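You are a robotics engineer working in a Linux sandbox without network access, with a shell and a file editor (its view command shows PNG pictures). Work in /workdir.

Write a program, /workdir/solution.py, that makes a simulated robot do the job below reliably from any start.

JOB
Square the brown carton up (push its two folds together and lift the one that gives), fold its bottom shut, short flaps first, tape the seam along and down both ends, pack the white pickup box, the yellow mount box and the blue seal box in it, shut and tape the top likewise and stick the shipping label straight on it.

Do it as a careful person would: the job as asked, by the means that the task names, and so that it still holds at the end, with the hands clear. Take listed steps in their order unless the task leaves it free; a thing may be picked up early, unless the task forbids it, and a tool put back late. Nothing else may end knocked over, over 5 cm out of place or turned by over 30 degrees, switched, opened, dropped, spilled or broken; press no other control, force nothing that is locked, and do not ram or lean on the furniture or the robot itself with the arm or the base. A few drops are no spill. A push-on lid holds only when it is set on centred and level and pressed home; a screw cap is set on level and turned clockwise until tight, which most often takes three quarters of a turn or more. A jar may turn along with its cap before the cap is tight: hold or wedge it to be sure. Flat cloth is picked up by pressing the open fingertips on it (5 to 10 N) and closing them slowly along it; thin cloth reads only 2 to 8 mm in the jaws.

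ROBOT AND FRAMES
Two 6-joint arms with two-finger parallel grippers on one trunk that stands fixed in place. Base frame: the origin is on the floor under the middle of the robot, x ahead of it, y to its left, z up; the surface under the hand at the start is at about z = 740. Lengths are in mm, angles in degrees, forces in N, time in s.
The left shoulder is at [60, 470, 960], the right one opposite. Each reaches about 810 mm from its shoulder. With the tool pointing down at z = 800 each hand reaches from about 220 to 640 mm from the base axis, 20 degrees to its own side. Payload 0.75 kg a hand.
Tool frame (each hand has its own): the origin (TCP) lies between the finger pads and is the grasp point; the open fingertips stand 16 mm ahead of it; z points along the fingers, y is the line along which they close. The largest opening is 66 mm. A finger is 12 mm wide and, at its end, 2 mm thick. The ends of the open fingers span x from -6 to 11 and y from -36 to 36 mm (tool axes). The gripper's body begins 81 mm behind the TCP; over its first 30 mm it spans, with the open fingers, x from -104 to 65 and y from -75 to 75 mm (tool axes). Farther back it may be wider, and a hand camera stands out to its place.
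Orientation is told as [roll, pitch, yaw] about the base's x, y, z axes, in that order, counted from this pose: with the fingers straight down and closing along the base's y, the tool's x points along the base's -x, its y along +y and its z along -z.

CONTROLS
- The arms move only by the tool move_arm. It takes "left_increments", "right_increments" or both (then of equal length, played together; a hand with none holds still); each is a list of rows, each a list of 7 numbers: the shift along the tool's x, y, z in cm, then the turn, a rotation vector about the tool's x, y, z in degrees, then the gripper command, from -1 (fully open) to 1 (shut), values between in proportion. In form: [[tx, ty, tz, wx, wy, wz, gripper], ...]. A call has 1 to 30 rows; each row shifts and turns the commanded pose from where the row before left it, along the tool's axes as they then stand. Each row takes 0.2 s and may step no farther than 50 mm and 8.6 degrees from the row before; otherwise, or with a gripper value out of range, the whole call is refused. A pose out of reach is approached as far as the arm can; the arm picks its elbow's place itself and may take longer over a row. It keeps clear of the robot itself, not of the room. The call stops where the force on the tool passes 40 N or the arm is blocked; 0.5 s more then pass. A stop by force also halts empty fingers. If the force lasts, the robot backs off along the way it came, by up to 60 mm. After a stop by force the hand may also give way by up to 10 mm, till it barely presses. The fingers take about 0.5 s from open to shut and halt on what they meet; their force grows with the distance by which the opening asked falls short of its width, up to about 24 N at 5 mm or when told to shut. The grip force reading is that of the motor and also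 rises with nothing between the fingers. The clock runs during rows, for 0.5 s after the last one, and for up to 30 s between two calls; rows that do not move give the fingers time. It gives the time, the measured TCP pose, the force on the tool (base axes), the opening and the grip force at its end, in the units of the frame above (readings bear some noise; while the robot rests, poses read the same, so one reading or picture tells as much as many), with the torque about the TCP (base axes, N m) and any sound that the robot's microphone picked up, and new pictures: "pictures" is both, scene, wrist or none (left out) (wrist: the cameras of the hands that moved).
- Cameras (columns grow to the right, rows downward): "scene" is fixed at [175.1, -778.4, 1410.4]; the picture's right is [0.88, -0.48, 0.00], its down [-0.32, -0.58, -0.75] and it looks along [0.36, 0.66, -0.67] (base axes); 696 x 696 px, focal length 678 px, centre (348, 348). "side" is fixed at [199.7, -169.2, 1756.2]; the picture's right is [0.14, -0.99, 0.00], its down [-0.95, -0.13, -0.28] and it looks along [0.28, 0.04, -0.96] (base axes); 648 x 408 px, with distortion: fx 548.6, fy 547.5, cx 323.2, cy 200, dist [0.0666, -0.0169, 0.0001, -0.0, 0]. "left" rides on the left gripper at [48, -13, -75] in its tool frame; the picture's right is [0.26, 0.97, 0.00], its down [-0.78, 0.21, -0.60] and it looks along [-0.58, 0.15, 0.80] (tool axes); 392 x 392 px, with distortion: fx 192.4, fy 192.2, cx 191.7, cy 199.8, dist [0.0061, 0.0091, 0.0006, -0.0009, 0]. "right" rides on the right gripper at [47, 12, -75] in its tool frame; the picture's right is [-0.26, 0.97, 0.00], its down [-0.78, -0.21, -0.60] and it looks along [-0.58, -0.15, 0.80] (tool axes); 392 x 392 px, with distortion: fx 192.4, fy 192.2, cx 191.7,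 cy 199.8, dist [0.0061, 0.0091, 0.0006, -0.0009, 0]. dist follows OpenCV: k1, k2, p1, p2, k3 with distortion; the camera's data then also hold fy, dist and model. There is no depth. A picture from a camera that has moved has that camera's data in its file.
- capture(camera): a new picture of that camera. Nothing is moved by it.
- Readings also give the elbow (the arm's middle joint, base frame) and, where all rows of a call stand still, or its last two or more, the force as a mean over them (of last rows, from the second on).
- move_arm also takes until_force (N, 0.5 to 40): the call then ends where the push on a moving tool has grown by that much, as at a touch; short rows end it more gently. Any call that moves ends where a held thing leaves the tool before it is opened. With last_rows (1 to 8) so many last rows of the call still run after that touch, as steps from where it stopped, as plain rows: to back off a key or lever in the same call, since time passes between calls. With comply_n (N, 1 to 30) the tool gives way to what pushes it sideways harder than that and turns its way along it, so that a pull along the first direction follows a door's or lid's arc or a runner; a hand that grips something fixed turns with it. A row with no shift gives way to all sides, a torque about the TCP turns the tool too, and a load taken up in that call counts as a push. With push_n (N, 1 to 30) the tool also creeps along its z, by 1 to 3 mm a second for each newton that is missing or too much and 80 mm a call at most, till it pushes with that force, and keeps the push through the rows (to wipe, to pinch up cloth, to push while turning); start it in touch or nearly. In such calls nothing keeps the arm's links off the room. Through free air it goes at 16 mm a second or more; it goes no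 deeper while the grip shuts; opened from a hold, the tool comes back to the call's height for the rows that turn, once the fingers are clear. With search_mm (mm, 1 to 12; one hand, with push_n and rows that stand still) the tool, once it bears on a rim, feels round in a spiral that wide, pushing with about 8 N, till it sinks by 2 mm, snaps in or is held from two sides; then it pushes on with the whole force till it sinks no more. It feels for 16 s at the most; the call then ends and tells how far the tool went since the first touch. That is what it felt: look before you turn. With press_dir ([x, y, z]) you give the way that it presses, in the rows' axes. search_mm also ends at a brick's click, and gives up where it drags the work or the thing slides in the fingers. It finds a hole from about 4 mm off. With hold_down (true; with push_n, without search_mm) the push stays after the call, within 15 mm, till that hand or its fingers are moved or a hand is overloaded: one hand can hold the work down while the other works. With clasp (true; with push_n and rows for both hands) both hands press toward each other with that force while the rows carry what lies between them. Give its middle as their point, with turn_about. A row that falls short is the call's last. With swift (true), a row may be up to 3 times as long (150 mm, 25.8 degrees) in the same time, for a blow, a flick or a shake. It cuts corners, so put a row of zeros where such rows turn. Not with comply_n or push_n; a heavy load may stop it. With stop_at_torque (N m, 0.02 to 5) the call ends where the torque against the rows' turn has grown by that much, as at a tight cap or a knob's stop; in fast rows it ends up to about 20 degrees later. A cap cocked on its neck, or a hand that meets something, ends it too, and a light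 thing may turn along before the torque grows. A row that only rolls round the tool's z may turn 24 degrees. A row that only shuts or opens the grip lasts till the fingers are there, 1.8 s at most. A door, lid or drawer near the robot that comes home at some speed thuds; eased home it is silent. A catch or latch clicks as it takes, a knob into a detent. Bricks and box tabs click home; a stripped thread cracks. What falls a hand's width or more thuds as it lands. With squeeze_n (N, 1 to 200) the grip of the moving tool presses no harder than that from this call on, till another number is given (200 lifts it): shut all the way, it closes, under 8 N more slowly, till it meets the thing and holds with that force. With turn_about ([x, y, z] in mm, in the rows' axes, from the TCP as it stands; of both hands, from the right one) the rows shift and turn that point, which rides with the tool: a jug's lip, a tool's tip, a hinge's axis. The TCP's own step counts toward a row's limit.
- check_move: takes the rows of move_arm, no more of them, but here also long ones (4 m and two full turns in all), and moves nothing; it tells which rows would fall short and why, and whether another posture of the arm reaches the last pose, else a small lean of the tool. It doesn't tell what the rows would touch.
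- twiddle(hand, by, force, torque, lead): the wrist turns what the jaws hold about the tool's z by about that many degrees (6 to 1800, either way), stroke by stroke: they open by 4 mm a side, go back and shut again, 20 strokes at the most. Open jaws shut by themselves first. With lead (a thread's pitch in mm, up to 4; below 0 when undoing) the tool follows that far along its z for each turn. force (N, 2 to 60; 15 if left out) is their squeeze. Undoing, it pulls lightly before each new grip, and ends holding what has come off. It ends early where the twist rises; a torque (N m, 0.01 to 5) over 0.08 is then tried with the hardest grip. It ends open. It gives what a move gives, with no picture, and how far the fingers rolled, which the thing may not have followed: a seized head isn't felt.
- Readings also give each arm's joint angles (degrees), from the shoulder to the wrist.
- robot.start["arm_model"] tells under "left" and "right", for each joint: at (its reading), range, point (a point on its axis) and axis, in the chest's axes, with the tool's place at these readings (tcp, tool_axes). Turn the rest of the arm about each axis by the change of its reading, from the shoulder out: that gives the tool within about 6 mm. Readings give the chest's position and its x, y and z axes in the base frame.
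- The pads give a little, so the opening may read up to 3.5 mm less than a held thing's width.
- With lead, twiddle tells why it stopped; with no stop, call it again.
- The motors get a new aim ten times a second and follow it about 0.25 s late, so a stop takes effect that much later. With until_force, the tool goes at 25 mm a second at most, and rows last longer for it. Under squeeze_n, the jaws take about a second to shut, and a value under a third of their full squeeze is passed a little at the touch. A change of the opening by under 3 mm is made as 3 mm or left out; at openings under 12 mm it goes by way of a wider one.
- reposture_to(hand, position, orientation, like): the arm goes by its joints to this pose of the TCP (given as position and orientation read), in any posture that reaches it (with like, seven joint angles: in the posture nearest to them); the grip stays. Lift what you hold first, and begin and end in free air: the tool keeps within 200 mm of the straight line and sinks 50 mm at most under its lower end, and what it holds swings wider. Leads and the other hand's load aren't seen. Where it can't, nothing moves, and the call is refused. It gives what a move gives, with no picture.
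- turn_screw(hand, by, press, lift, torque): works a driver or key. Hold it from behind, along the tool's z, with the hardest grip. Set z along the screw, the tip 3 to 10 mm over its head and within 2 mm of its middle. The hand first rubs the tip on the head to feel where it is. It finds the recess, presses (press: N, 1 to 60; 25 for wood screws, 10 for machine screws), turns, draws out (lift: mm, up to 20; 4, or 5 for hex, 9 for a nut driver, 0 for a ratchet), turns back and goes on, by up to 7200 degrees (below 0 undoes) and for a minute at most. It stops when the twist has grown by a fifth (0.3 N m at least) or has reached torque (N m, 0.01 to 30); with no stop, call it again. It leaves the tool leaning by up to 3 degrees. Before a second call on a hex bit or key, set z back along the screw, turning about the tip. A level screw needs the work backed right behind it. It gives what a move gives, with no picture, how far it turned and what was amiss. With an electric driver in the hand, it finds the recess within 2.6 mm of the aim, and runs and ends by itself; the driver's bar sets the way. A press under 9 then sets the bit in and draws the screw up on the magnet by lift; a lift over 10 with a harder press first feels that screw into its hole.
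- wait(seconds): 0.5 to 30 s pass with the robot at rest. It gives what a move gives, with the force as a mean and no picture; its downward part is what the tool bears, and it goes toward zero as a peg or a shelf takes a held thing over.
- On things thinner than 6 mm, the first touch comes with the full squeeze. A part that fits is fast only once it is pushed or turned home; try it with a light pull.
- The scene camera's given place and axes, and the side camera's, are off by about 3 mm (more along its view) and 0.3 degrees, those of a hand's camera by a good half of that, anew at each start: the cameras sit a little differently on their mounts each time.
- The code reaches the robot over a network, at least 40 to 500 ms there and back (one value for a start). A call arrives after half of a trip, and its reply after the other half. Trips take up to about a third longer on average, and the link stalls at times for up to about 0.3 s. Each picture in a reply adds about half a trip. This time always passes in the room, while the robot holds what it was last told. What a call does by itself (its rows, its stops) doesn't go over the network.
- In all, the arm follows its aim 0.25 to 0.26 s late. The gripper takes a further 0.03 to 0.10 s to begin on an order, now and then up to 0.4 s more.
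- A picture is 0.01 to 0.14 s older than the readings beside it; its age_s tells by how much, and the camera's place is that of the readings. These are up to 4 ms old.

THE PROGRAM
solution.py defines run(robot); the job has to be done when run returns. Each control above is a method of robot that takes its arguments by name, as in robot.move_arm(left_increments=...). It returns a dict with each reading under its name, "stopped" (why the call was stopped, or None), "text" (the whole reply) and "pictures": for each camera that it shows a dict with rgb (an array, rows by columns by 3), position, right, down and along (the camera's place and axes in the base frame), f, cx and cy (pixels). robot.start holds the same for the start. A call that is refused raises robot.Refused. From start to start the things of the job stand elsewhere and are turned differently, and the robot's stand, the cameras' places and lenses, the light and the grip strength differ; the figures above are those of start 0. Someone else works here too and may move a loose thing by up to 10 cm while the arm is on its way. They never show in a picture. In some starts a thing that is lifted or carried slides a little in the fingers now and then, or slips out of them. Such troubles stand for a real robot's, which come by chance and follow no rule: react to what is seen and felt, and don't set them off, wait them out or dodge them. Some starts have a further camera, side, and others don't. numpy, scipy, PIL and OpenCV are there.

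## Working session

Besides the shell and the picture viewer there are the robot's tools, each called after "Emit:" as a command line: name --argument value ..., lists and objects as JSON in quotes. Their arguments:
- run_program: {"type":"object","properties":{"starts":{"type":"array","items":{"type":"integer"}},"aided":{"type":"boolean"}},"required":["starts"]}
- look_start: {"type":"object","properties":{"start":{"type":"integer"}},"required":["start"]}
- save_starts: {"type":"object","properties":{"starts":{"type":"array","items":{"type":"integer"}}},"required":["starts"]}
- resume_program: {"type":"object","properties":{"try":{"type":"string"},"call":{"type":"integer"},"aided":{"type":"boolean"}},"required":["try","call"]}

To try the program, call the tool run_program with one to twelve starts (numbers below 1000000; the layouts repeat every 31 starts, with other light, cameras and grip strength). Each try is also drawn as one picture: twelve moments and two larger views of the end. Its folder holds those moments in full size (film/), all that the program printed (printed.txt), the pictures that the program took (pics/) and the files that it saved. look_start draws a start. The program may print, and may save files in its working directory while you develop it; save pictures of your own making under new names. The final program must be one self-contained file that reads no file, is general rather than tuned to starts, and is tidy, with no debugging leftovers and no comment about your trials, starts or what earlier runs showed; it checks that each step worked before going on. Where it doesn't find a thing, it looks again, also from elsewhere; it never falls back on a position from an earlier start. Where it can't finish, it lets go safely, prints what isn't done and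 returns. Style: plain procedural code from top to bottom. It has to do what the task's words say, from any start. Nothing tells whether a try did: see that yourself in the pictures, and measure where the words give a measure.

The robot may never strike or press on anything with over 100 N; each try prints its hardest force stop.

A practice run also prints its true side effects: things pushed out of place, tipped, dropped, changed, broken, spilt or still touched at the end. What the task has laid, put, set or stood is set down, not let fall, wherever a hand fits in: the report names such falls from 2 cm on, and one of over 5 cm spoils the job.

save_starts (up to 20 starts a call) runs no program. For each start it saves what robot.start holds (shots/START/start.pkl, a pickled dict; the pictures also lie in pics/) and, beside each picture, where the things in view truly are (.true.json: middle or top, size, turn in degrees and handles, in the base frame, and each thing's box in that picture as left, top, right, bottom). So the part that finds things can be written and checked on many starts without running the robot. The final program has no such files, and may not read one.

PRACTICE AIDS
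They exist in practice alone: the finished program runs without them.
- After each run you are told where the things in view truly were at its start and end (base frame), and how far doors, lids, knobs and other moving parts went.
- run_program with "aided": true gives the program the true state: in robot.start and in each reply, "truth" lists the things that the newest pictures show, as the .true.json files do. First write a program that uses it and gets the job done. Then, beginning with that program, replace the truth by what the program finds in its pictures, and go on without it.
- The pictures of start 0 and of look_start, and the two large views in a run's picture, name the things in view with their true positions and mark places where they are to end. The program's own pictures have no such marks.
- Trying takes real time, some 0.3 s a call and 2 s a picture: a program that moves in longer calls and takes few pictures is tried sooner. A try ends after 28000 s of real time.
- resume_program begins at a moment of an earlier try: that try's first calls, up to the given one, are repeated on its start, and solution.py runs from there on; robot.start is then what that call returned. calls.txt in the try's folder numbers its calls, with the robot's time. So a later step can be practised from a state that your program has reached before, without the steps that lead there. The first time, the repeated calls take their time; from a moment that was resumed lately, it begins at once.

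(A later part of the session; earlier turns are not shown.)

```bash
cd /workdir; W=130 dev/l 070_start13 'squeeze|brown|overbent|ERR|STOP|plan|push_f' 70;  W=130 dev/l 070_start18 'squeeze (21|23|24|16|11|4)|brown|overbent|ERR|STOP|plan|push_f' 70; dev/l 070_start7 . 12
```

```text
== 070_start13
79 141 plan 230 [378 3] [428 -173 -61] [405 -75 -90] 0
153 259 brown carton [428 -172 -61 2] 0.99 417 true [431 -167 -60] z746 sk2 
175 291 brown carton [402 -82 -71 3] 0.99 381 true [404 -77 -70] z746 sk2 
198 336 brown carton [409 -75 -87 3] 0.99 239 true [411 -70 -86] z746 sk2 
198 336 >> push_folds_together
208 358 squeeze 4 [1 -3 4] [373 1 5]
209 360 squeeze 12 [1 -2 4] [373 3 4]
210 361 squeeze 21 [1 -1 4] [372 3 4]
211 362 squeeze 21 [2 -1 4] [373 3 7]
212 363 squeeze 21 [2 -1 4] [372 5 15]
213 364 squeeze 16 [2 -1 4] [370 6 31]
214 366 squeeze 11 [2 -0 5] [366 7 51]
215 367 squeeze 7 [2 -0 5] [355 6 74]
216 369 squeeze 4 [2 0 5] [337 3 100]
217 371 squeeze 3 [4 5 5] [312 5 125]
218 372 squeeze 2 [7 7 6] [284 7 142]
219 374 squeeze 2 [24 -5 5] [250 2 152]
220 375 squeeze 2 [28 -5 5] [230 1 150]
231 408 brown carton [408 -92 -87 40] 0.90 353 true [410 -85 -86] z793 sk41 
244 446 overbent [91 4 105]
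255 472 brown carton [414 -83 -88 67] 0.86 400 true [414 -78 -87] z813 sk68 
268 509 overbent [92 5 105]
279 535 brown carton [418 -103 -89 67] 0.90 388 true [419 -98 -88] z813 sk68 
293 572 overbent [92 6 105]
304 598 brown carton [423 -119 -90 68] 0.93 394 true [424 -114 -88] z813 sk69 
319 637 overbent [91 6 105]
330 662 brown carton [427 -134 -90 68] 0.92 389 true [429 -128 -89] z814 sk69 
344 700 overbent [90 7 105]
355 726 brown carton [432 -143 -91 71] 0.92 383 true [433 -137 -90] z815 sk72 
355 726 ERROR [('run', 5), ('steps', 79), ('square_up', 1289)] Trouble('the carton does not stay square')
== 070_start18
79 156 plan 235 [378 3] [366 -101 -76] [405 15 -90] 0
150 288 brown carton [365 -101 -76 2] 0.94 409 true [365 -101 -75] z746 sk2 
176 343 brown carton [403 7 -88 3] 0.99 313 true [402 7 -88] z746 sk2 
176 343 >> push_folds_together
184 364 squeeze 4 [-0 1 2] [376 -1 8]
186 368 squeeze 21 [0 3 1] [375 1 8]
187 369 squeeze 21 [1 3 1] [374 -0 10]
188 370 squeeze 21 [37 -29 4] [333 -32 24]
189 371 squeeze 16 [30 -20 5] [338 -24 37]
190 373 squeeze 11 [24 -13 5] [342 -19 53]
192 376 squeeze 4 [11 -4 3] [326 -9 99]
207 416 brown carton [406 -111 -87 2] 0.98 483 true [405 -112 -87] z746 sk2 
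215 438 brown carton [405 -111 -87 3] 0.98 319 true [405 -112 -87] z746 sk2 
242 494 brown carton [407 14 -91 2] 1.00 247 true [405 14 -91] z746 sk2 
242 494 >> push_folds_together
250 515 squeeze 4 [2 -2 2] [375 -1 10]
252 518 squeeze 21 [2 -0 2] [375 1 11]
253 519 squeeze 21 [3 -0 2] [374 -0 13]
254 521 squeeze 21 [41 -28 5] [339 -29 28]
255 522 squeeze 16 [33 -20 6] [343 -24 39]
256 524 squeeze 11 [24 -12 6] [345 -18 56]
258 527 squeeze 4 [12 -4 4] [328 -8 103]
273 568 brown carton [402 -111 -86 2] 0.98 471 true [401 -111 -85] z746 sk2 
281 590 brown carton [401 -110 -86 3] 0.99 312 true [401 -111 -85] z746 sk2 
308 646 brown carton [409 12 -90 2] 0.98 268 true [406 12 -90] z746 sk2 
308 646 >> push_folds_together
316 667 squeeze 4 [2 -1 2] [375 -0 11]
318 670 squeeze 23 [3 -0 2] [375 2 11]
319 672 squeeze 23 [5 -1 2] [375 1 13]
320 673 squeeze 23 [46 -31 6] [334 -32 27]
321 674 squeeze 16 [35 -20 7] [342 -22 41]
322 676 squeeze 11 [26 -12 7] [345 -16 58]
324 679 squeeze 4 [12 -4 5] [327 -5 104]
339 720 brown carton [403 -89 -84 2] 0.98 498 true [402 -89 -83] z746 sk2 
347 736 brown carton [403 -88 -84 2] 0.99 323 true [402 -89 -83] z746 sk2 
373 790 brown carton [407 10 -89 2] 0.98 255 true [405 9 -89] z746 sk2 
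373 790 >> push_folds_together
382 813 squeeze 4 [3 -2 2] [376 3 10]
384 816 squeeze 24 [3 -1 2] [376 5 11]
385 817 squeeze 24 [5 -1 2] [375 4 13]
386 818 squeeze 24 [46 -34 6] [331 -32 26]
387 820 squeeze 16 [34 -21 6] [342 -20 38]
388 821 squeeze 11 [26 -14 6] [345 -13 58]
390 825 squeeze 4 [15 -4 5] [328 -5 102]
405 865 brown carton [407 -111 -86 2] 0.99 469 true [406 -112 -86] z746 sk2 
413 887 brown carton [406 -111 -86 3] 1.00 309 true [406 -112 -86] z746 sk2 
440 943 brown carton [407 15 -90 2] 0.99 258 true [405 15 -90] z746 sk2 
440 943 >> push_folds_together
448 964 squeeze 4 [6 -3 3] [376 2 13]
450 967 squeeze 24 [5 -2 2] [375 5 14]
451 968 squeeze 24 [50 -36 6] [332 -33 22]
452 970 squeeze 24 [48 -33 6] [334 -28 30]
453 971 squeeze 16 [35 -22 6] [343 -19 43]
454 973 squeeze 11 [25 -15 5] [347 -14 59]
456 976 squeeze 4 [13 -5 4] [328 -3 106]
471 1017 brown carton [400 -115 -83 2] 0.98 450 true [399 -115 -82] z746 sk2 
479 1039 brown carton [400 -114 -82 3] 0.99 318 true [399 -115 -82] z746 sk2 
506 1095 brown carton [410 12 -89 2] 1.00 260 true [408 12 -88] z746 sk2 
506 1095 >> push_folds_together
514 1116 squeeze 4 [11 -7 3] [373 3 17]
516 1119 squeeze 24 [45 -30 7] [334 -24 20]
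517 1120 squeeze 24 [46 -30 7] [334 -24 25]
518 1121 squeeze 24 [46 -30 7] [333 -22 35]
519 1123 squeeze 16 [35 -19 7] [341 -16 46]
520 1125 squeeze 11 [28 -13 6] [346 -12 62]
522 1128 squeeze 4 [15 -4 5] [330 -1 107]
537 1169 brown carton [410 -112 -82 2] 0.98 466 true [409 -112 -82] z746 sk2 
537 1169 ERROR [('run', 5), ('steps', 79), ('square_up', 1289)] Trouble('the carton does not stay square')
== 070_start7
81 160 yellow box [362 411 -71] 0.51 0.26 407 err [-9 -23 78]
81 160 blue box [348 227 18] 0.68 0.76 509 err [3 2 2]
81 160 >> make_room
81 160 plan 283 [378 3] [464 2 -90] [405 15 -90] 25
81 160 >> pick tape gun left
85 170 tape gun [527 385 -80] 0.86 0.91 139 err [3 4 0]
89 177 tape gun [527 385 -80] 0.71 0.84 120 err [3 4 0]
95 186 >> put left
96 188 STOP stopped in row 1 (left hand): the held thing left the tool; the commanded pose is now the measured o
96 188 ERROR [('run', 5), ('steps', 79), ('make_room', 1752), ('clear', 1100), ('put', 1064), ('travel', 444), ('move', 323)] Trouble('stopped in row 1 (left hand): the h
97 188 scene error true [460 -0 -90] z747 sk2 
97 188 end, real 227 s, cpu 7
```

```bash
cd /workdir; cat dev/p/6_flaps.py dev/p/7_tape.py
```

```text
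# ---------------------------------------------------------------- turning the carton and shutting its flaps

SLANTED = -135.0  # the carton's yaw for taping
FRONT, BACK = ("front", OPEN_END), ("back", OPEN_END)
SHORT_FLAPS = ("left", OPEN_END), ("right", OPEN_END)


def seam_frame(frame=None):
    """The frame on the open end of the standing carton, level with the hinges; x runs along the seam to the left."""
    return (things[CARTON].frame if frame is None else frame) @ pose(OPEN_END * HINGE["front"] * Y, rx(90) @ rz(180))


def bend(flaps):
    things[CARTON].flaps.update(flaps)
    set_carton()


def clasp(frame, lean, out=0, push=0):
    """Open fingertips on both end walls; the frame is between them, with x towards the left hand."""
    stage, at = {}, TIP - 6 * min(lean / 15, 1) * X
    for side in SIDES:
        way = SIGN[side]
        tool = frame @ aimed(-way * (LONG / 2 + CARD + out) * X, way * cos(lean) * X - sin(lean) * Z, way * Y, at)
        stage[side] = pushing(side, tool, way * push * frame[:3, 0], at) if push else tool
    return stage


def swing(goal):
    """Slides the standing carton between both hands to the goal's yaw, and as near to its x and y as that allows."""
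    carton = things[CARTON]
    start, height = place_of(carton.frame), carton.frame[2, 3] - TABLE
    start[2] = goal[2] + wrap(start[2] - goal[2])
    first, last = (np.array([cos(yaw), sin(yaw), 0]) for yaw in (start[2], goal[2]))
    before, after = np.linalg.lstsq(np.column_stack([first, last])[:2], (goal - start)[:2], rcond=0.2)[0]
    places = start + np.cumsum([0 * Z, before * first, (goal - start)[2] * Z, after * last], axis=0)
    frames = [on_table(*place) @ pose((height + 12) * Z, rz(180)) for place in places]
    push = 4 + 2 * len(world.packed)
    jaws(SIDES, OPEN)
    bring({side: over(side, tool, 60) for side, tool in clasp(frames[0], 62, 30).items()})
    go(clasp(frames[0], 62, 30), clasp(frames[0], 62, 12), step=15)
    move(clasp(frames[0], 62), clasp(frames[0], 62, push=push), step=6)
    move(*(clasp(blend(a, b, share), 62, push=push) for a, b in zip(frames, frames[1:])
           for share in shares(int(apart(a, b, 15, 5)) + 1)), step=15, pause=2)
    move(clasp(frames[-1], 62), clasp(frames[-1], 62, 25), step=8)
    move({side: over(side, tool, 70) for side, tool in clasp(frames[-1], 62, 30).items()})
    set_carton(places[-1])
    measure_carton()


def turn_to(yaw, spot=None):
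    goal = np.array([*(world.spot if spot is None else spot), yaw])
    for _ in range(3):
        miss = wrap(goal - place_of(things[CARTON].frame))
        if abs(miss[2]) < 6 and abs(miss[:2] @ (cos(yaw), sin(yaw))) < 18:
            return
        swing(goal)
    raise Trouble("the carton does not follow the hands")


def fold_short_flaps():
    """Folds both short flaps in, and starts the back flap over them, which keeps them down."""
    carton = things[CARTON]

    def straddle(angle, inner=-OPEN / 2 - 1, roll=0, press=0, reach=50, off=0):
        """One fingertip is on the short flap, `inner` from its middle; the other finger is farther to the back."""
        stage, face = {}, seam_frame() @ pose(orientation=rz(180))
        for side in SIDES:
            way = SIGN[side]
            flap = pose((way * LONG / 2, inner, -CARD), ry(-way * angle))
            orientation = axes((-way * sin(45), 0, -cos(45)), way * Y) @ rz(-way * roll)
            point = apply(flap, (way * (4.5 + off), 0, reach)) - orientation @ (0, -way * (OPEN / 2 + 1), TIP[2])
            stage[side] = pushing(side, face @ pose(point, orientation), -press * Z, at=np.array([-8, -way * 40, -20]))
        return stage

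    jaws(SIDES, OPEN)
    start = min(carton.flaps.get(flap, 0) for flap in SHORT_FLAPS)
    if start < 40:
        bring({side: over(side, tool, 45) for side, tool in straddle(start, off=25).items()})
        go(straddle(start, reach=58, off=15), step=20)
        move(*(straddle(angle, reach=58 if angle < 25 else 55) for angle in np.linspace(start, 110, 12)), step=12)
        move(*(straddle(angle, reach=55) for angle in (90, 60, 40)), raised(straddle(40), 50))
        bend(dict.fromkeys(SHORT_FLAPS, 57.0))
        measure_carton()
    wide = min(54, 24 - 1.7 * min(carton.flaps.get(BACK, 0), 0))
    bring(raised(straddle(40, wide), 55))
    go(straddle(35, wide), step=15)
    move(*(straddle(angle, np.interp(angle, (80, 110), (wide, 26))) for angle in range(40, 111, 10)), step=12)
    move(straddle(105, 26, 15), straddle(105, 26, 30), step=10, turn=2.5)
    move(*(straddle(110, *stage, 10) for stage in ((22, 45), (20, 60), (18, 70), (15, 78))), step=10, turn=2.5)
    stage = straddle(100, 20, 75)
    move(stage, *({side: tool @ pose(-back * Z) for side, tool in stage.items()} for back in (25, 75)), step=15)
    bend({**dict.fromkeys(SHORT_FLAPS, 84.0), BACK: 27.0})
    measure_carton()


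def on_long_flap(way, x, angle, reach, off=0):
    """A point on the outside of the front (way 1) or back flap, in the seam's frame, and the flap's inward normal."""
    flap = pose((x, way * SHORT / 2, 0), rx(way * angle))
    return apply(flap, (0, way * (4.5 + off), reach)), -way * flap[:3, 1]


def fork_at(seam, point, towards=55, tilt=45, finger=0):
    return seam @ leaning(np.array(point, float), tilt, towards, at=TIP_EDGE + finger * Y)


def pinch_front_flap():
    """Takes the upright front flap with the left hand, and gives that hand's pose in the seam's frame."""
    seam, angle = seam_frame(), things[CARTON].flaps.get(FRONT, 0)
    hold = pose(SHORT / 2 * Y, rx(angle)) @ aimed(np.array([-35, CARD / 2, 55]), (-0.1, -0.1, -1), -Y, PAD)
    jaws([LEFT], 36)
    travel(LEFT, eased(LEFT, seam @ hold @ pose(-55 * Z), 4))
    go({LEFT: eased(LEFT, seam @ hold @ pose(-35 * Z), 4)})
    move({LEFT: seam @ hold}, step=12)
    jaws([LEFT], 0, 15)
    if not 0.8 < arms[LEFT].opening < 8:
        raise Trouble("the front flap is not between the fingers")
    return hold


def shut_long_flaps():
    """Turns the carton for taping and folds its long flaps; the right hand stays on them."""
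    carton = things[CARTON]
    fresh = carton.flaps.get(FRONT, 0) < 20
    if world.packed or not fresh:
        turn_to(SLANTED)
    rest(RIGHT)
    if fresh:
        hold = pinch_front_flap()
        if not world.packed:
            start = seam_frame()
            set_carton((*world.spot, SLANTED))
            move(*({LEFT: shifted(blend(start, seam_frame(), share) @ hold, 6 * Z)} for share in np.linspace(0, 1, 10)),
                 {LEFT: shifted(seam_frame() @ hold, -4 * Z)}, turn=4, step=12)
            set_carton(place_of(tool_now(LEFT) @ inverse(hold) @ pose(orientation=rz(180))))
    seam = seam_frame()

    def back_flap(angle, off=0, push=0, brace=0):
        point, inward = on_long_flap(-1, 25, angle, 55, off)
        return {RIGHT: pushing(RIGHT, fork_at(seam, point, finger=OPEN / 2), seam[:3, :3] @ (push * inward + brace * Y))}

    def front_flap(angle, off=0, push=0, reach=64):
        point, inward = on_long_flap(1, -15, angle, reach, off)
        return {LEFT: pushing(LEFT, seam @ leaning(point, 52, -90, at=TIP[2] * Z), push * seam[:3, :3] @ inward)}

    start = carton.flaps[BACK] - 2
    jaws([RIGHT], OPEN)
    travel(RIGHT, over(RIGHT, back_flap(start, 25)[RIGHT], 35))
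    go(back_flap(start, 15))
    move(*(back_flap(angle, push=min(6, (angle - start) / 5)) for angle in np.linspace(start, 85, 7)),
         back_flap(90, push=17), step=10, turn=3)
    bend({BACK: 90.0})
    start = carton.flaps.get(FRONT, 0)
    if fresh:
        jaws([LEFT], 33)
        move({LEFT: eased(LEFT, seam @ hold @ pose(-50 * Z), 4)})
    jaws([LEFT], 0)
    travel(LEFT, over(LEFT, front_flap(start, 25)[LEFT], 40))
    go(front_flap(start, 10), step=15)
    move(*({**front_flap(angle, push=6), **back_flap(90, push=17, brace=6 * cos(angle))}
           for angle in np.linspace(start, 60, 6)[1:]), step=7, turn=3)
    move({**front_flap(75, push=6, reach=58), **back_flap(90, push=13)},
         {**front_flap(90, push=12, reach=52), **back_flap(90, push=13)}, step=8, turn=3)
    bend({FRONT: 90.0})
    heights = [apply(inverse(seam) @ tool_now(side), TIP) for side in SIDES]
    note("long flaps", *heights)
    if max(height[2] for height in heights) > 20:
        raise Trouble("the long flaps do not go down")
    move({RIGHT: fork_at(seam, (55, -39, 8))}, {RIGHT: fork_at(seam, (55, 0, 8))},
         {RIGHT: pushing(RIGHT, fork_at(seam, (55, 0, CARD)), -14 * Z)}, step=8)
    move({LEFT: seam @ leaning(np.array([-25, 90, 60]), 52, -90)})
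    note("held", apply(inverse(seam) @ tool_now(RIGHT), TIP_EDGE))


# ---------------------------------------------------------------- taping

def gun_at(seam, point, lean):
    """The gun with its roller at this point of the seam's frame, and its handle leading by `lean`."""
    orientation = np.column_stack([-Z, -X, Y]) @ rz(lean)
    return seam @ pose(point - orientation @ ROLLER, orientation)


def run_tape():
    """Rolls the gun up the near end, along the seam and down the far end, and cuts the tape off there."""
    seam, arm = seam_frame(), arms[LEFT]
    lag, sounds = np.array([0, 0, 16.0]), []

    def aim(point, lean, force=(0, 0, 0)):
        tool = gun_at(seam, point + lag, lean) @ inverse(arm.hold)
        return pushing(LEFT, tool, seam[:3, :3] @ force, apply(arm.hold, ROLLER))

    def roll(point, lean=0, force=(0, 0, 0), free=(1, 1, 1), until=None, step=10):
        """Steers the roller to the point; what it falls short in the free directions is added to the next aims."""
        for _ in range(5):
            sounds.append(move({LEFT: aim(point, lean, force)}, step=step, turn=4))
            reached = apply(inverse(seam) @ tool_now(LEFT) @ arm.hold, ROLLER)
            lag[:] += 0.8 * np.clip(point - reached, -15, 15) * free
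            note("roller", point, reached, lag, sounds[-1])
            if until is None or until(*reached):
                return reached
        raise Trouble("the roller does not follow the carton")

    on_wall, on_top = (0, 1, 1), (1, 1, 0)
    # The gun droops between the pads; pushing its roller against the front wall sets it to a known slant.
    arm.hold = gun_hold(33)
    travel(LEFT, aim((-50, 185, -30), 0))
    roll((-50, 175, -45), until=lambda x, y, z: abs(z + 45) < 5)
    roll((-50, 107, -45), until=lambda x, y, z: y < 109, step=6)
    roll((-110, 125, -45))
    roll((-160, 115, -40))
    roll((-160, 0, -30), step=15)
    roll((-140, 0, -52), until=lambda x, y, z: abs(y) < 3 and abs(z + 52) < 5, step=15)
    near = roll((-125.5, 0, -52), 0, 5 * X, on_wall)[0]
    roll((near, 0, -30), 0, 5 * X, on_wall)
    roll((near, 0, -8), 0, 5 * X, on_wall, lambda x, y, z: z > -14)
    roll((near, 0, 16), 0, 1.5 * X, on_wall, lambda x, y, z: z > 12 or x > near + 12, step=6)
    roll((near + 24, 0, 18), free=on_top, until=lambda x, y, z: x > near + 18, step=6)
    lag[2] = 8
    top = roll((near + 30, 0, 15.5), 0, X - 12 * Z, on_top, lambda x, y, z: x > near + 22)[2]
    withdraw([RIGHT], 50 * Z)
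    withdraw([RIGHT], seam[:3, :3] @ (-90, -110, 30))
    for along, lean in ((90, 20), (150, 40), (205, 55)):
        roll((near + along, 0, top), lean, 2 * X - 12 * Z, (0.5, 0.5, 0))
    move({RIGHT: fork_at(seam, (-50, -10, 50), 20, 40)})
    go({RIGHT: fork_at(seam, (-50, -10, 20), 20, 40)})
    move({RIGHT: pushing(RIGHT, fork_at(seam, (-50, -10, CARD), 20, 40), -18 * Z)}, step=8)
    far = near + LONG + 2 * (CARD + ROLLER_RADIUS)
    roll((far - 18, 0, top), 65, 2 * X - 8 * Z, on_top, lambda x, y, z: x > far - 26)
    roll((far + 3, 0, top - 8), 65, X, until=lambda x, y, z: x > far - 3 and z < top - 4, step=6)
    lag[0] = 0
    roll((far, 0, top - 25), 65, -2 * X, on_wall, lambda x, y, z: z < top - 18, step=6)
    roll((far, 0, top - 45), 65, -5 * X, on_wall)
    roll((far, 0, top - 67), 65, -5 * X, on_wall, lambda x, y, z: z < top - 62)
    roll((far, 0, top - 67), 35, -5 * X, on_wall)
    roll((far + 35, 0, top - 67), 35)
    roll((far + 60, 0, top + 30), 35, step=20)
    withdraw([RIGHT], 70 * Z)
    arm.hold = gun_hold()
    if not any("rip" in sound for sound in sounds):
        raise Trouble("no tape came off the roll")


def shut_and_tape():
    carton = things[CARTON]
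    if carton.flaps.get(BACK, 0) < 15:
        turn_to(ACROSS)
        fold_short_flaps()
    shut_long_flaps()
    pick(GUN, LEFT)
    run_tape()
    put(LEFT, arms[LEFT].origin)
    bend(dict.fromkeys(SHORT_FLAPS, 90.0))
    measure_carton()
```

```bash
cd /workdir; cat dev/p/8_pack.py dev/p/9_run.py
```

```text
# ---------------------------------------------------------------- turning the carton over and packing it

# Each box's place in the seam's frame.
SLOTS = {"white box": (-44, 29), "yellow box": (-50, -29), "blue box": (55, 0)}


def tip_over():
    """Rolls the carton between both hands onto its side, with its open flaps towards the robot."""
    carton = things[CARTON]
    turn_to(ACROSS)
    start = carton.frame @ pose(orientation=rx(90) @ rz(180))
    lifted = pose((world.spot[0] + 10, start[1, 3], TABLE + 185), rz(90))
    end = pose((world.spot[0] + 45, start[1, 3], TABLE + SHORT / 2 + CARD), rz(90) @ rx(90))

    def hands(frame, out=0, push=0):
        return clasp(frame @ pose((0, 35, -8), rx(18)), 0, out, push)

    jaws(SIDES, 46)
    bring(raised(hands(start, 35), 90))
    go(hands(start, 30), hands(start, 10), step=15)
    move(hands(start), hands(start, push=11), step=4.5)
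    move(hands(lifted, push=11), step=10)
    move(*(hands(lifted @ pose(orientation=rx(angle)), push=11) for angle in range(6, 91, 6)), step=15, turn=8)
    move(hands(shifted(end, 25 * Z), push=11), step=15)
    move(hands(end, push=11), step=6)
    move(hands(end), hands(end, 25), step=6)
    move(raised(hands(end, 40), 110))
    carton.upright, carton.skew = False, 180 - carton.skew
    carton.flaps = {(wall, FAR_END): 90.0 for wall in HINGE}
    set_carton((*end[:2, 3], ACROSS))
    measure_carton()


def spread_long_flaps():
    """Bends the long flaps outwards, to make room for the hand."""
    seam = seam_frame()

    def inside(angle, off=0, push=0):
        stage = {}
        for side in SIDES:
            way = SIGN[side]
            point, inward = on_long_flap(way, 0, -angle, 58, -7.5 - off)
            tool = seam @ aimed(point, (way * sin(37), way * 0.1, -cos(37)), -way * Y)
            stage[side] = pushing(side, tool, -push * seam[:3, :3] @ inward)
        return stage

    jaws(SIDES, 0)
    bring(raised(inside(0, 18), 60))
    go(inside(0, 18), step=15)
    move(inside(0), *(inside(angle, push=min(7, angle / 2)) for angle in range(8, 41, 8)), step=7)
    move(inside(20), inside(0, 12), step=10)
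    move(raised(inside(0, 12), 70))
    bend({FRONT: -16.0, BACK: -16.0})
    measure_carton()


def pack(name):
    """Stands a box in its slot; the hand leans towards the carton's middle."""
    thing, (x, y) = things[name], SLOTS[name]
    side = side_of(thing.frame[:2, 3])
    rest(OTHER[side])
    pick(name, side)
    arm, seam = arms[side], seam_frame()
    orientation = axes((np.sign(x) * sin(8) * (name != "white box"), np.sign(y) * sin(15), -1), -np.sign(x) * Y)
    box = pose(orientation=orientation) @ arm.hold
    low, high = corners(placed(box, thing.solids))[0].min(0), corners(placed(box, thing.solids))[0].max(0)
    floor = -2 * HINGE["front"] + CARD
    tool = seam @ pose((x - (low[0] + high[0]) / 2, y - (low[1] + high[1]) / 2, floor - low[2]), orientation)
    travel(side, over(side, tool, 200))
    go({side: over(side, tool, 95)}, step=20)
    go({side: shifted(tool, 35 * Z)}, step=10)
    move({side: shifted(tool, 5 * Z)}, step=8)
    note("packed", apply(inverse(tool), tool_now(side)[:3, 3]))
    let_go(side, arm.opening + 10)
    thing.frame = None
    world.packed.append(name)
    move({side: shifted(tool, 30 * Z)}, step=8)
    move({side: over(side, tool, 95)}, {side: over(side, tool, 200)}, step=20)


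def pack_boxes():
    turn_to(ACROSS)
    if things[CARTON].flaps.get(FRONT, 0) > -6:
        spread_long_flaps()
    for name in SLOTS:
        if name not in world.packed:
            pack(name)
    measure_carton()


# ---------------------------------------------------------------- the label

def stick_label():
    """Peels the label off its feeder with the right hand, lays it on the carton and presses it on with the left."""
    turn_to(ACROSS)
    rest(LEFT)
    inspect(FEEDER, RIGHT)
    feeder, top = things[FEEDER].frame @ pose(75 * Z), seam_frame() @ pose(CARD * Z)

    def holding(frame, x, z, tilt=35):
        return {RIGHT: frame @ aimed(np.array([x, 0, z]), (cos(tilt), 0, -sin(tilt)), Z, PAD)}

    def dab(x, z, press=0):
        return {LEFT: pushing(LEFT, top @ leaning(np.array([x, 0, z]), 20, 225, -45), -press * Z)}

    jaws([RIGHT], 33)
    tilt = max(range(30, 52, 3), key=lambda tilt: min(room_for([holding(feeder, -72, 12, tilt)]), 16) - tilt / 10)
    travel(RIGHT, holding(feeder, -78, 30, tilt)[RIGHT])
    go(holding(feeder, -72, 12, tilt), step=10)
    go(holding(feeder, -49, 0, tilt), step=8)
    jaws([RIGHT], 0)
    move(holding(feeder, -55, 12, tilt), holding(feeder, -72, 35, tilt), holding(feeder, -72, 90, tilt), step=6)
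    arms[RIGHT].load = wire([cuboid((-35, -60, 16), (42, 0, 110))], 20)
    travel(RIGHT, holding(top, -60, 125)[RIGHT])
    arms[RIGHT].load = None
    go(holding(top, -19, 90), step=15)
    for x, z in ((-19, 70), (-30, 52), (-42, 30), (-49, 8)):
        go(holding(top, x, z), step=6)
    jaws([LEFT], 43)
    travel(LEFT, dab(40, 50)[LEFT])
    go(dab(40, 12))
    move(dab(40, 0, 6), step=5)
    jaws([RIGHT], 8)
    move(holding(top, -62, 10), holding(top, -85, 18), step=5)
    move(holding(top, -170, 100), step=20)
    move(dab(40, 25))
    for x in (0, -25, -48):
        go(dab(x, 15))
        move(dab(x, 0, 6), step=5)
        move(dab(x, 20))
    move(dab(60, 100))


# ---------------------------------------------------------------- the job

def work_zones():
    """The room that the carton and the hands need while it stands."""
    return placed(on_table(*world.spot, 0), [*disc((0, 0), 160, 0, 300, 4), cuboid((-90, -260, 30), (110, 260, 300))])


def squaring_zones(start, place):
    """The room that the flat carton needs on its way, and the hands at its folds."""
    flat = [cuboid((-195, -136, 0), (195, 136, 300))]
    return ([zone for step in np.linspace(start, place, 6) for zone in placed(on_table(*step), flat)]
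            + placed(on_table(*place), [cuboid((-330, -75, 0), (330, 95, 300))]))


def make_room():
    """Chooses where to work, and moves what is in the way there."""
    start = place_of(things[CARTON].frame)
    start[2] = ACROSS + wrap(start[2] - ACROSS)
    edge = 400 - inside_table((400, 0))
    x = max(edge + 85, 378)
    world.spot = np.array([x, SHOULDER[LEFT][1] - np.sqrt(565 ** 2 - (x - SHOULDER[LEFT][0]) ** 2)])
    movable, choice, least = [GUN, *BOXES], [], max(edge + 100, 405)
    for x, y, world.dodge in product(least + np.array([0, 15, 30]), range(-105, 31, 15), (0, 25)):
        place = np.array([x, y, ACROSS])
        fold = left_fold(place, FLAT)
        room = min(room_for([{RIGHT: at_right_fold(fold, LONG + SHORT + 15, 0)}], [CARTON, "table", *movable]),
                   gap(apply(on_table(*place), wire(FLAT_SHAPE, 40)), obstacles([CARTON, "table", *movable])) + 10)
        zones = squaring_zones(start, place) + work_zones()
        moves = sum(gap(apply(things[name].frame, wire(things[name].solids, 30)), zones) < 0 for name in movable)
        cost = 20 * max(0, 22 - room) + 50 * moves + norm(place - start) / 4 + 1.5 * max(y + 95, 0) + x + 2 * world.dodge
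        choice.append((cost, place, world.dodge))
    _, world.flat_place, world.dodge = min(choice, key=lambda entry: entry[0])
    note("plan", round(edge), world.spot, start, world.flat_place, world.dodge)
    clear(squaring_zones(start, world.flat_place) + work_zones())


def turn_over():
    if things[CARTON].upright:
        tip_over()
    stand_up()


def put_gun_back():
    gun, home = things[GUN], world.home_of_gun
    if gun.frame is None or apart(gun.frame, home, 20, 12) > 1:
        for shift in (0, 60, 120, 180, 240):
            spot = world.spot - (0, shift)
            frame = carton_frame((*spot, ACROSS), True, things[CARTON].solids) if shift else things[CARTON].frame
            if gap(apply(home, wire(gun.solids, 15)), placed(frame, things[CARTON].solids)) > 20:
                break
        if shift:
            turn_to(ACROSS, spot)
        rest(RIGHT)
        pick(GUN, LEFT)
        put(LEFT, home)


STEPS = [("find the things", find_things), ("make room", make_room), ("square the carton up", square_up),
         ("stand it bottom up", stand_up), ("shut and tape its bottom", shut_and_tape), ("turn it over", turn_over),
         ("pack the boxes", pack_boxes), ("shut and tape its top", shut_and_tape), ("stick the label on", stick_label),
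         ("put the tape gun back", put_gun_back), ("take the hands away", lambda: rest(*SIDES))]


def run(robot):
    wake(robot)
    for what, step in STEPS:
        step()
```

```bash
cd /workdir; cat dev/p/2_vision.py
```

```text
# ---------------------------------------------------------------- seeing

FINGER_SHADE = np.array([(x, y, z) for z, xs, thickness in ((17, (-7, 11), 4), (-20, (-21, 20), 20), (-50, (-34, 31), 28),
                                                            (-62, (-30, 30), 28)) for x in xs for y in (-1, thickness)], float)


def camera_in(picture):
    return pose(picture["position"], np.column_stack([picture[axis] for axis in ("right", "down", "along")]))


def camera_of(view):
    return tool_pose(view.side, view.read + arms[view.side].offset) @ arms[view.side].mount


def project(view, camera, points):
    """Column and row of the points in the view's picture, and their depth."""
    local = (points - camera[:3, 3]) @ camera[:3, :3]
    return local[..., :2] / np.maximum(local[..., 2:], 1) * view.focal + view.centre, local[..., 2]


def paint(view, camera, bodies, scale=1):
    """Where the view shows the convex bodies, each given by its corners."""
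    image = np.zeros(np.multiply(view.rgb.shape[:2], scale), np.uint8)
    for body in bodies:
        pixels, depth = project(view, camera, body)
        if (depth > 6).sum() > 2:
            pixels = np.clip((pixels[depth > 6] + 0.5) * scale - 0.5, -3000, 3000)
            cv2.fillConvexPoly(image, cv2.convexHull(np.round(pixels * 8).astype(np.int32)), 1, shift=3)
    return image


def sample(image, pixels, order=1, outside=0):
    return map_coordinates(image, np.moveaxis(pixels, -1, 0)[::-1], order=order, cval=outside)


def snapshot(side):
    picture = world.robot.capture(camera=side)["pictures"][side]
    arm, other = arms[side], OTHER[side]
    read = joints_for(side, mounting[side] @ camera_in(picture) @ inverse(arm.lens), arm.read)
    view = SimpleNamespace(side=side, read=arm.read.copy() if read is None else read,
                           focal=np.array([picture["f"], picture.get("fy", picture["f"])]),
                           centre=np.array([picture["cx"], picture["cy"]]) - 0.5)
    matrix = np.vstack([np.column_stack([np.diag(view.focal), view.centre]), Z])
    view.rgb = cv2.undistort(np.ascontiguousarray(picture["rgb"]), matrix, np.asarray(picture.get("dist", np.zeros(5)), float))
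    view.opening, view.other = arm.opening, (arms[other].read.copy(), arms[other].opening)
    return develop(view)


def develop(view):
    """Marks what the robot hides in the view, and gives its colours as logarithms of their ratio to the table's."""
    other = OTHER[view.side]
    tool, points, _ = chain(other, view.other[0] + arms[other].offset)
    limbs = [point + 28 * CORNERS for link in (1, 2) for point in np.linspace(points[link], points[link + 1], 8)]
    stand = corners([cuboid((60, y, 790), (170, y + 100, 825)) for y in range(-600, 600, 100)])
    hidden = paint(view, camera_of(view), [apply(tool, hand_points(view.other[1])), *limbs, *stand])
    finger = FINGER_SHADE + Y * view.opening / 2
    hidden |= paint(view, arms[view.side].lens, [finger, finger * (1, -1, 1)])
    view.hidden = cv2.dilate(hidden | (view.rgb.max(2) == 0).astype(np.uint8), np.ones((9, 9), np.uint8))
    view.hidden[:3] = view.hidden[-3:] = view.hidden[:, :3] = view.hidden[:, -3:] = 1
    view.colour = gaussian_filter(view.rgb.astype(np.float32), (0.6, 0.6, 0))
    bluish = (brown(view) < -0.6) & (view.hidden == 0)
    table = np.median(view.colour[bluish], axis=0) if bluish.sum() > 1500 else np.array([105, 135, 175])
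    view.red, view.green, view.blue = np.moveaxis(np.log((view.colour + 20) / (table + 20)).astype(np.float32), 2, 0)
    return view


def brown(view):
    red, green, blue = np.moveaxis(view.colour, 2, 0)
    return (red - blue) / (red + green + blue + 150) / 0.12


def unprinted(score):
    return cv2.morphologyEx(score, cv2.MORPH_CLOSE, cv2.getStructuringElement(cv2.MORPH_ELLIPSE, (5, 5)))


def white(view):
    return unprinted(np.minimum(view.red / 0.55, (view.blue + 0.15) / 0.3))


def yellow(view):
    return unprinted((2.2 * view.green - 1.2 * view.red - view.blue) / 0.25)


def blue(view):
    return unprinted((1.7 * view.blue - 0.7 * view.red) / 0.25)


def red(view):
    return (view.red + view.blue - 2 * view.green - 0.15) / 0.4


def warm(view):
    return (view.red - view.blue) / 0.6


def tabletop(view):
    return np.minimum((0.22 - np.abs(view.red - view.blue)) / 0.08, (view.green + 0.6) / 0.1)


def gaze(target, tilt, towards, roll, distance):
    """The tool pose that has the target in the part of the picture that the fingers leave free."""
    return leaning(target, tilt, towards, roll, at=np.array([15, 0, distance]))


def view_from(side, goal):
    travel(side, goal)
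    take_readings(world.robot.wait(seconds=0.5))
    return snapshot(side)


def outline(view, camera, boxes, spacing=5):
    """Points on the outline that the boxes have in the view, as weights on their corners, and the outward normals."""
    first, second = ((np.arange(len(boxes))[:, None] * 8 + end).ravel() for end in EDGES.T)
    ends = boxes.reshape(-1, 3)
    counts = (np.linalg.norm(ends[first] - ends[second], axis=1) / spacing).astype(int)
    share = np.concatenate([(np.arange(count) + 0.5) / max(count, 1) for count in counts])[:, None]
    first, second = np.repeat(first, counts), np.repeat(second, counts)
    points = ends[first] * (1 - share) + ends[second] * share
    pixels, depth = project(view, camera, points)
    along = project(view, camera, points + (ends[second] - ends[first]) * 0.01)[0] - pixels
    normals = along[:, ::-1] * (1, -1) / (np.linalg.norm(along, axis=1, keepdims=True) + 1e-9)
    filled = paint(view, camera, boxes, 2)
    ahead, behind = (sum(sample(filled, (pixels + way * step * normals) * 2 + 0.5, 0, 1) for step in (0.9, 4)) > 0 for way in (1, -1))
    keep = (ahead != behind) & (depth > 20) & (sample(view.hidden, pixels, 0, 1) == 0)
    return (first[keep], second[keep], share[keep]), (normals * np.where(ahead, -1, 1)[:, None])[keep]


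def spots_on(boxes, weights):
    first, second, share = weights
    ends = boxes.reshape(-1, 3)
    return ends[first] * (1 - share) + ends[second] * share


def edges_near(view, score, pixels, normals, reach):
    """The place along each normal where the score falls most steeply, and whether there is such an edge."""
    steps = np.arange(-reach - 1.5, reach + 1.51, 0.5)
    lines = pixels[:, None] + steps[:, None] * normals[:, None]
    fall = gaussian_filter(-2 * np.gradient(sample(score, lines), axis=1), (0, 1)) * (sample(view.hidden, lines, 0, 1) == 0)
    peak = np.zeros(fall.shape, bool)
    peak[:, 2:-2] = (fall[:, 2:-2] >= fall[:, 1:-3]) & (fall[:, 2:-2] > fall[:, 3:-1]) & (fall[:, 3:-1] != 0) & (fall[:, 1:-3] != 0)
    best = np.clip((fall * peak * (1 - 0.3 * np.abs(steps) / reach)).argmax(1), 1, len(steps) - 2)
    before, at, after = (fall[np.arange(len(best)), best + k] for k in (-1, 0, 1))
    offset = steps[best] + 0.25 * (before - after) / np.minimum(before - 2 * at + after, -1e-6)
    return pixels + offset[:, None] * normals, peak[np.arange(len(best)), best] & (at > 0.15)


def fit(views, tint, scene, guess, spread, reaches=(14, 8, 4, 2.5)):
    """Fits the outline of a model to the edges of a tint in the views.

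    scene(values) gives the cameras and the corners of the model's solids. The result is the fitted values,
    the share of the outline that lies on an edge, and the number of outline points that were in sight.
    """
    scores = [tint(view) for view in views]
    values = guess = np.array(guess, float)

    def misses(trial):
        cameras, boxes = scene(trial)
        return np.concatenate([((project(view, camera, spots_on(boxes, weights))[0] - edge) * normals).sum(1)[found]
                               for view, camera, (weights, normals, edge, found) in zip(views, cameras, matches)])

    for reach in reaches:
        cameras, boxes = scene(values)
        matches = []
        for view, camera, score in zip(views, cameras, scores):
            weights, normals = outline(view, camera, boxes)
            pixels = project(view, camera, spots_on(boxes, weights))[0]
            matches.append((weights, normals, *edges_near(view, score, pixels, normals, reach)))
        miss = misses(values)
        # The last unknown is the width by which blur and dark cut edges make every outline look smaller.
        slopes = np.column_stack([(misses(values + nudge) - miss) * 1000 for nudge in np.diag(spread) / 1000]
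                                 + [np.full(len(miss), 0.3)])
        prior, step = np.append((values - guess) / spread, 0), np.zeros(len(values) + 1)
        for width in np.geomspace(reach, max(0.7, reach / 6), 6):
            weighted = slopes.T / (1 + ((miss + slopes @ step) / width) ** 2) / (1 + width ** 2)
            step = -np.linalg.solve(weighted @ slopes + np.eye(len(step)), weighted @ miss + prior)
        values = values + step[:-1] * spread
    in_sight = sum(len(normals) for _, normals, _, _ in matches)
    return values, (np.abs(miss + slopes @ step) < 1.3).sum() / max(in_sight, 1), in_sight


def fit_shape(views, tint, shape, guess, spread, **options):
    """As fit, for a shape(values) that gives solids in the base frame."""
    cameras = [camera_of(view) for view in views]
    return fit(views, tint, lambda values: (cameras, corners(shape(values))), guess, spread, **options)


def from_above(views, tint, height, area, cell):
    """How much of the tint the views show in each cell of a level plane; area is its least and greatest x and y."""
    xs, ys = (np.arange(low, high, cell) for low, high in np.transpose(area))
    points = np.dstack([*np.meshgrid(xs, ys, indexing="ij"), np.full((len(xs), len(ys)), height)])
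    total, weight = np.zeros((2, len(xs), len(ys)))
    for view in views:
        camera = camera_of(view)
        pixels, depth = project(view, camera, points)
        steep = ((camera[2, 3] - height) / np.linalg.norm(points - camera[:3, 3], axis=2)) ** 3
        seen = steep * (depth > 20) * (sample(view.hidden, pixels, 0, 1) == 0)
        total += seen * sample(np.clip(tint(view), 0, 1), pixels)
        weight += seen
    return total / (weight + 0.05), points


def best_place(evidence, points, stencil, radius, yaws):
    """The x, y and yaw at which a stencil agrees best with a map of evidence, and how well."""
    cell = points[1, 0, 0] - points[0, 0, 0]
    ticks = np.arange(-int(radius / cell), int(radius / cell) + 1) * cell
    grid = np.dstack(np.meshgrid(ticks, ticks, indexing="ij"))
    found = []
    for yaw in yaws:
        inside, around = stencil(*np.moveaxis(grid @ rz(yaw)[:2, :2], 2, 0))
        kernel = inside / inside.sum() - around / around.sum()
        agreement = cv2.filter2D(evidence.astype(np.float32), -1, kernel.astype(np.float32), borderType=cv2.BORDER_CONSTANT)
        cell_of_best = np.unravel_index(agreement.argmax(), agreement.shape)
        found.append((agreement[cell_of_best], (*points[cell_of_best][:2], yaw)))
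    merit, place = max(found)
    return np.array(place), merit


def oblong(length, width, rim):
    def stencil(x, y):
        out = np.maximum(np.abs(x) - length / 2, np.abs(y) - width / 2)
        return out < 0, (out >= 0) & (out < rim)
    return stencil
```

```bash
cd /workdir; cat dev/p/3_survey.py
```

```text
# ---------------------------------------------------------------- finding the things

WORKSPACE = (130, -720), (800, 640)
UNSEEN = [cuboid((0, -900, 700), (900, 900, 830)), cuboid((590, -900, 700), (900, 900, 1010))]


def gun_stencil(x, y):
    out = np.minimum(np.hypot(x - 37, y - 7.5) - 38, np.maximum(np.abs(x + 86) - 65, np.abs(y + 20) - 12))
    return out < 0, (out >= 0) & (out < 14)


def leaflet_stencil(x, y):
    inside = (np.abs(x - 30) < 30) & (np.abs(y) < 210)
    return inside, (np.abs(x - 15) < 45) & (np.abs(y) < 240) & ~inside


# Of each thing: its tint, the height and the stencil of that tint from above, the tinted solids and its turns.
LOOKS = {
    FEEDER: (white, 75, oblong(114, 76, 14), [LABEL], range(-90, 90, 5)),
    GUN: (red, 48, gun_stencil, GUN_RED, range(-180, 180, 4)),
    **{name: (tint, BOXES[name][2], oblong(*BOXES[name][:2], 12), SHAPES[name], range(-90, 90, 6))
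       for name, tint in zip(BOXES, (white, yellow, blue))}}


def footprint(frame, solids):
    return cv2.convexHull(corners(placed(frame, solids)).reshape(-1, 3)[:, :2].astype(np.float32))[:, 0]


def blot(evidence, points, but=()):
    """The evidence without the cells on which known things stand."""
    evidence, cell = evidence.copy(), points[1, 0, 0] - points[0, 0, 0]
    for name, thing in things.items():
        if name not in but and thing.frame is not None:
            cells = (footprint(thing.frame, thing.solids) - points[0, 0, :2]) / cell
            cv2.fillConvexPoly(evidence, np.round(cells[:, ::-1]).astype(np.int32), 0)
    return evidence


def locate(name, views, area=WORKSPACE, least_support=0.55):
    """The frame of a thing that the views show within the area, or None."""
    tint, height, stencil, solids, yaws = LOOKS[name]
    evidence, points = from_above(views, tint, TABLE + height, area, 3)
    place, merit = best_place(blot(evidence, points, [name]), points, stencil, 175 if name == GUN else 80, yaws)
    place, support, in_sight = fit_shape(views, tint, lambda values: placed(on_table(*values), solids), place,
                                         np.array([5, 5, 5]), reaches=(5, 3, 2.5))
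    note(name, place, merit, support, in_sight)
    return on_table(*place) if merit > 0.28 and support >= least_support and in_sight > 25 else None


def look_at(side, target, tilt, towards, distance, but=()):
    """A view of the target from about that direction and distance, in the handiest posture that has room."""
    solids, choice = obstacles(but), []
    for lean, turn, roll, back in product((0, 12, -12, 25), (0, 25, -25), range(-135, 181, 45), (0, 50)):
        joints = joints_for(side, gaze(target, tilt + lean, towards + turn, roll, distance + back))
        if margin(joints) > 6 and joints[2] > 15:
            cost = abs(lean) + abs(turn) * sin(abs(tilt)) + back / 4 + np.abs(joints - joints_aimed(side)).max() / 12
            choice.append((cost, joints))
    for _, joints in sorted(choice, key=lambda entry: entry[0]):
        if clearance(side, [joints], solids) > 30:
            return view_from(side, joints)
    raise Trouble(f"the {side} hand finds no place to look from")


def side_of(point):
    return LEFT if point[1] > 0 else RIGHT


def sweep(side, spots):
    rest(OTHER[side])
    views = []
    for x, y, tilt, roll in spots:
        goal = gaze(np.array([x, -SIGN[side] * y, TABLE]), tilt, 0, SIGN[side] * roll, 350)
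        if room_for([{side: goal}]) > 15:
            views.append(view_from(side, goal))
    return views


def survey():
    """Views of the whole table within reach."""
    spots = (240, 520, -10, 0), (420, 500, 8, 20), (620, 380, 25, 0), (460, 150, 15, 0), (250, 220, -8, -20)
    return sweep(LEFT, spots) + sweep(RIGHT, spots)


def second_survey():
    """Views of the table from elsewhere."""
    spots = (330, 600, 0, 80), (560, 520, 20, -70), (330, 380, 0, -80), (560, 220, 22, 60), (330, 90, 5, 70)
    return sweep(RIGHT, spots) + sweep(LEFT, spots)


def calibration_views(side, target, count=7):
    """Views of the target from postures that differ as much as they can."""
    rest(OTHER[side])
    solids, choice = obstacles(), []
    for tilt, turn, roll, distance in product((5, 25, 45), range(-60, 61, 30), range(-135, 181, 45), (190, 280)):
        joints = joints_for(side, gaze(target, tilt, bearing(target - SHOULDER[side]) + turn, roll, distance))
        if margin(joints) > 12 and joints[2] > 25 and joints[4] > 20 and clearance(side, [joints], solids) > 50:
            choice.append(joints)
    weight, chosen = np.array([3, 3, 2, 1.2, 1.2, 0.6]), [np.median(choice, axis=0)]
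    for _ in range(count):
        chosen.append(max(choice, key=lambda joints: min(norm((joints - other) * weight) for other in chosen)))
    return [view_from(side, joints) for joints in sorted(chosen[1:], key=lambda joints: joints[5])]


def spot_flat_carton(views):
    evidence, points = from_above(views, lambda view: 2 * brown(view) - 0.5, TABLE + 8, WORKSPACE, 8)
    place, merit = best_place(evidence, points, oblong(LONG + SHORT, 2 * (HINGE["front"] + FLAP), 40), 290, range(-180, 0, 4))
    return place if merit > 0.35 else None


def calibrate(views, place):
    """Finds the errors of the joints' readings and of the cameras' and arms' mounts from the flat carton's outline."""
    boxes = corners(FLAT_SHAPE)

    def scene(values):
        for side, own in zip(SIDES, values[3:].reshape(2, -1)):
            arms[side].offset, arms[side].mount = own[:6], arms[side].lens @ pose(own[6:9], rotation(own[9:12]))
            mounting[side] = pose(own[12:15]) @ turned(rotation([*own[15:], 0]), SHOULDER[side])
        return [camera_of(view) for view in views], apply(on_table(*values[:3]), boxes)

    spread = np.array([25, 25, 6] + 2 * ([4] * 6 + [1.5] * 3 + [0.2] * 3 + [2.5] * 3 + [0.4] * 2))
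    values, support, _ = fit(views, brown, scene, [*place] + [0] * 34, spread, reaches=(30, 20, 12, 6, 3, 2.5))
    scene(values)
    return values[:3], support


def slot_first(views, place):
    """The flat carton's place, turned so that the slots of its upper layer lie on the side of its negative x."""
    def dark(x):
        slots = apply(on_table(*place), [(x, y, 3 * CARD) for y in (-105, -90, -75, 75, 90, 105)])
        shades = []
        for view in views:
            pixels = project(view, camera_of(view), slots)[0]
            shades += list(sample(view.red, pixels)[sample(view.hidden, pixels, 0, 1) == 0])
        return -np.median(shades)
    return place if dark((SHORT - LONG) / 2) > dark((LONG - SHORT) / 2) else place + (0, 0, 180)


def find_table(views):
    """Notes the outline of the table's top, and the leaflet that stands on it."""
    evidence, points = from_above(views, tabletop, TABLE, ((100, -800), (880, 800)), 5)
    top = cv2.morphologyEx((evidence > 0.5).astype(np.uint8), cv2.MORPH_OPEN, np.ones((5, 5), np.uint8))
    _, parts, sizes, _ = cv2.connectedComponentsWithStats(top)
    top = np.isin(parts, 1 + np.flatnonzero(sizes[1:, cv2.CC_STAT_AREA] > 1500))
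    world.table = cv2.convexHull(points[top][:, :2].astype(np.float32))
    covered = np.zeros(top.shape)
    cv2.fillConvexPoly(covered, cv2.convexHull(np.argwhere(top)[:, ::-1].astype(np.int32)), 1)
    place, merit = best_place(blot(covered * (1 - evidence), points), points, leaflet_stencil, 250, range(-40, 41, 2))
    note(LEAFLET, place, merit)
    if merit > 0.6:
        things[LEAFLET] = SimpleNamespace(frame=on_table(*place), solids=SHAPES[LEAFLET])


def inside_table(point):
    return cv2.pointPolygonTest(world.table, (float(point[0]), float(point[1])), True)


def find_things():
    things.clear()
    things["unseen"] = SimpleNamespace(frame=np.eye(4), solids=UNSEEN)
    views = survey()
    if spot_flat_carton(views) is None:
        views += second_survey()
    place = spot_flat_carton(views)
    if place is None:
        raise Trouble("the flat carton is not in sight")
    for side in (RIGHT, LEFT):
        views += calibration_views(side, np.array([*place[:2], TABLE]))
    place, support = calibrate(views, place)
    note("calibrated", place, support)
    if support < 0.85:
        raise Trouble("the views of the flat carton do not agree")
    views = [develop(view) for view in views]
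    del things["unseen"]
    things[CARTON] = SimpleNamespace(upright=False, skew=FLAT, flaps={})
    set_carton(slot_first(views, place))
    for name in LOOKS:
        things[name] = SimpleNamespace(frame=None, solids=SHAPES[name])
    for name in (FEEDER, GUN):
        things[name].frame = locate(name, views, least_support=0.3)
    find_table(views)
    for name in BOXES:
        things[name].frame = locate(name, views, least_support=0)
    for name in LOOKS:
        if things[name].frame is None:
            search(name)
    world.home_of_gun = things[GUN].frame


def search(name):
    things[name].frame, views = None, []
    for look in (second_survey, survey):
        views += look()
        things[name].frame = locate(name, views, least_support=0 if name in BOXES else 0.3)
        if things[name].frame is not None:
            return
    raise Trouble(f"the {name} is not in sight")


def inspect(name, side):
    """Looks at a thing from just above, and follows it up if it is not where it was."""
    thing = things[name]
    for attempt in range(5):
        middle = apply(thing.frame, LOOKS[name][1] * Z)
        distance = (190 if name == GUN else 120) + 70 * (attempt % 2)
        view = look_at(side, middle, 5, bearing(middle - SHOULDER[side]), distance)
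        frame = locate(name, [view], (middle[:2] - 290, middle[:2] + 290))
        if frame is not None:
            moved, thing.frame = norm(frame[:2, 3] - middle[:2]), frame
            if moved < 25:
                return
        elif attempt == 1:
            search(name)
    raise Trouble(f"the {name} is not clearly seen")


def note(*values):
    pass
```

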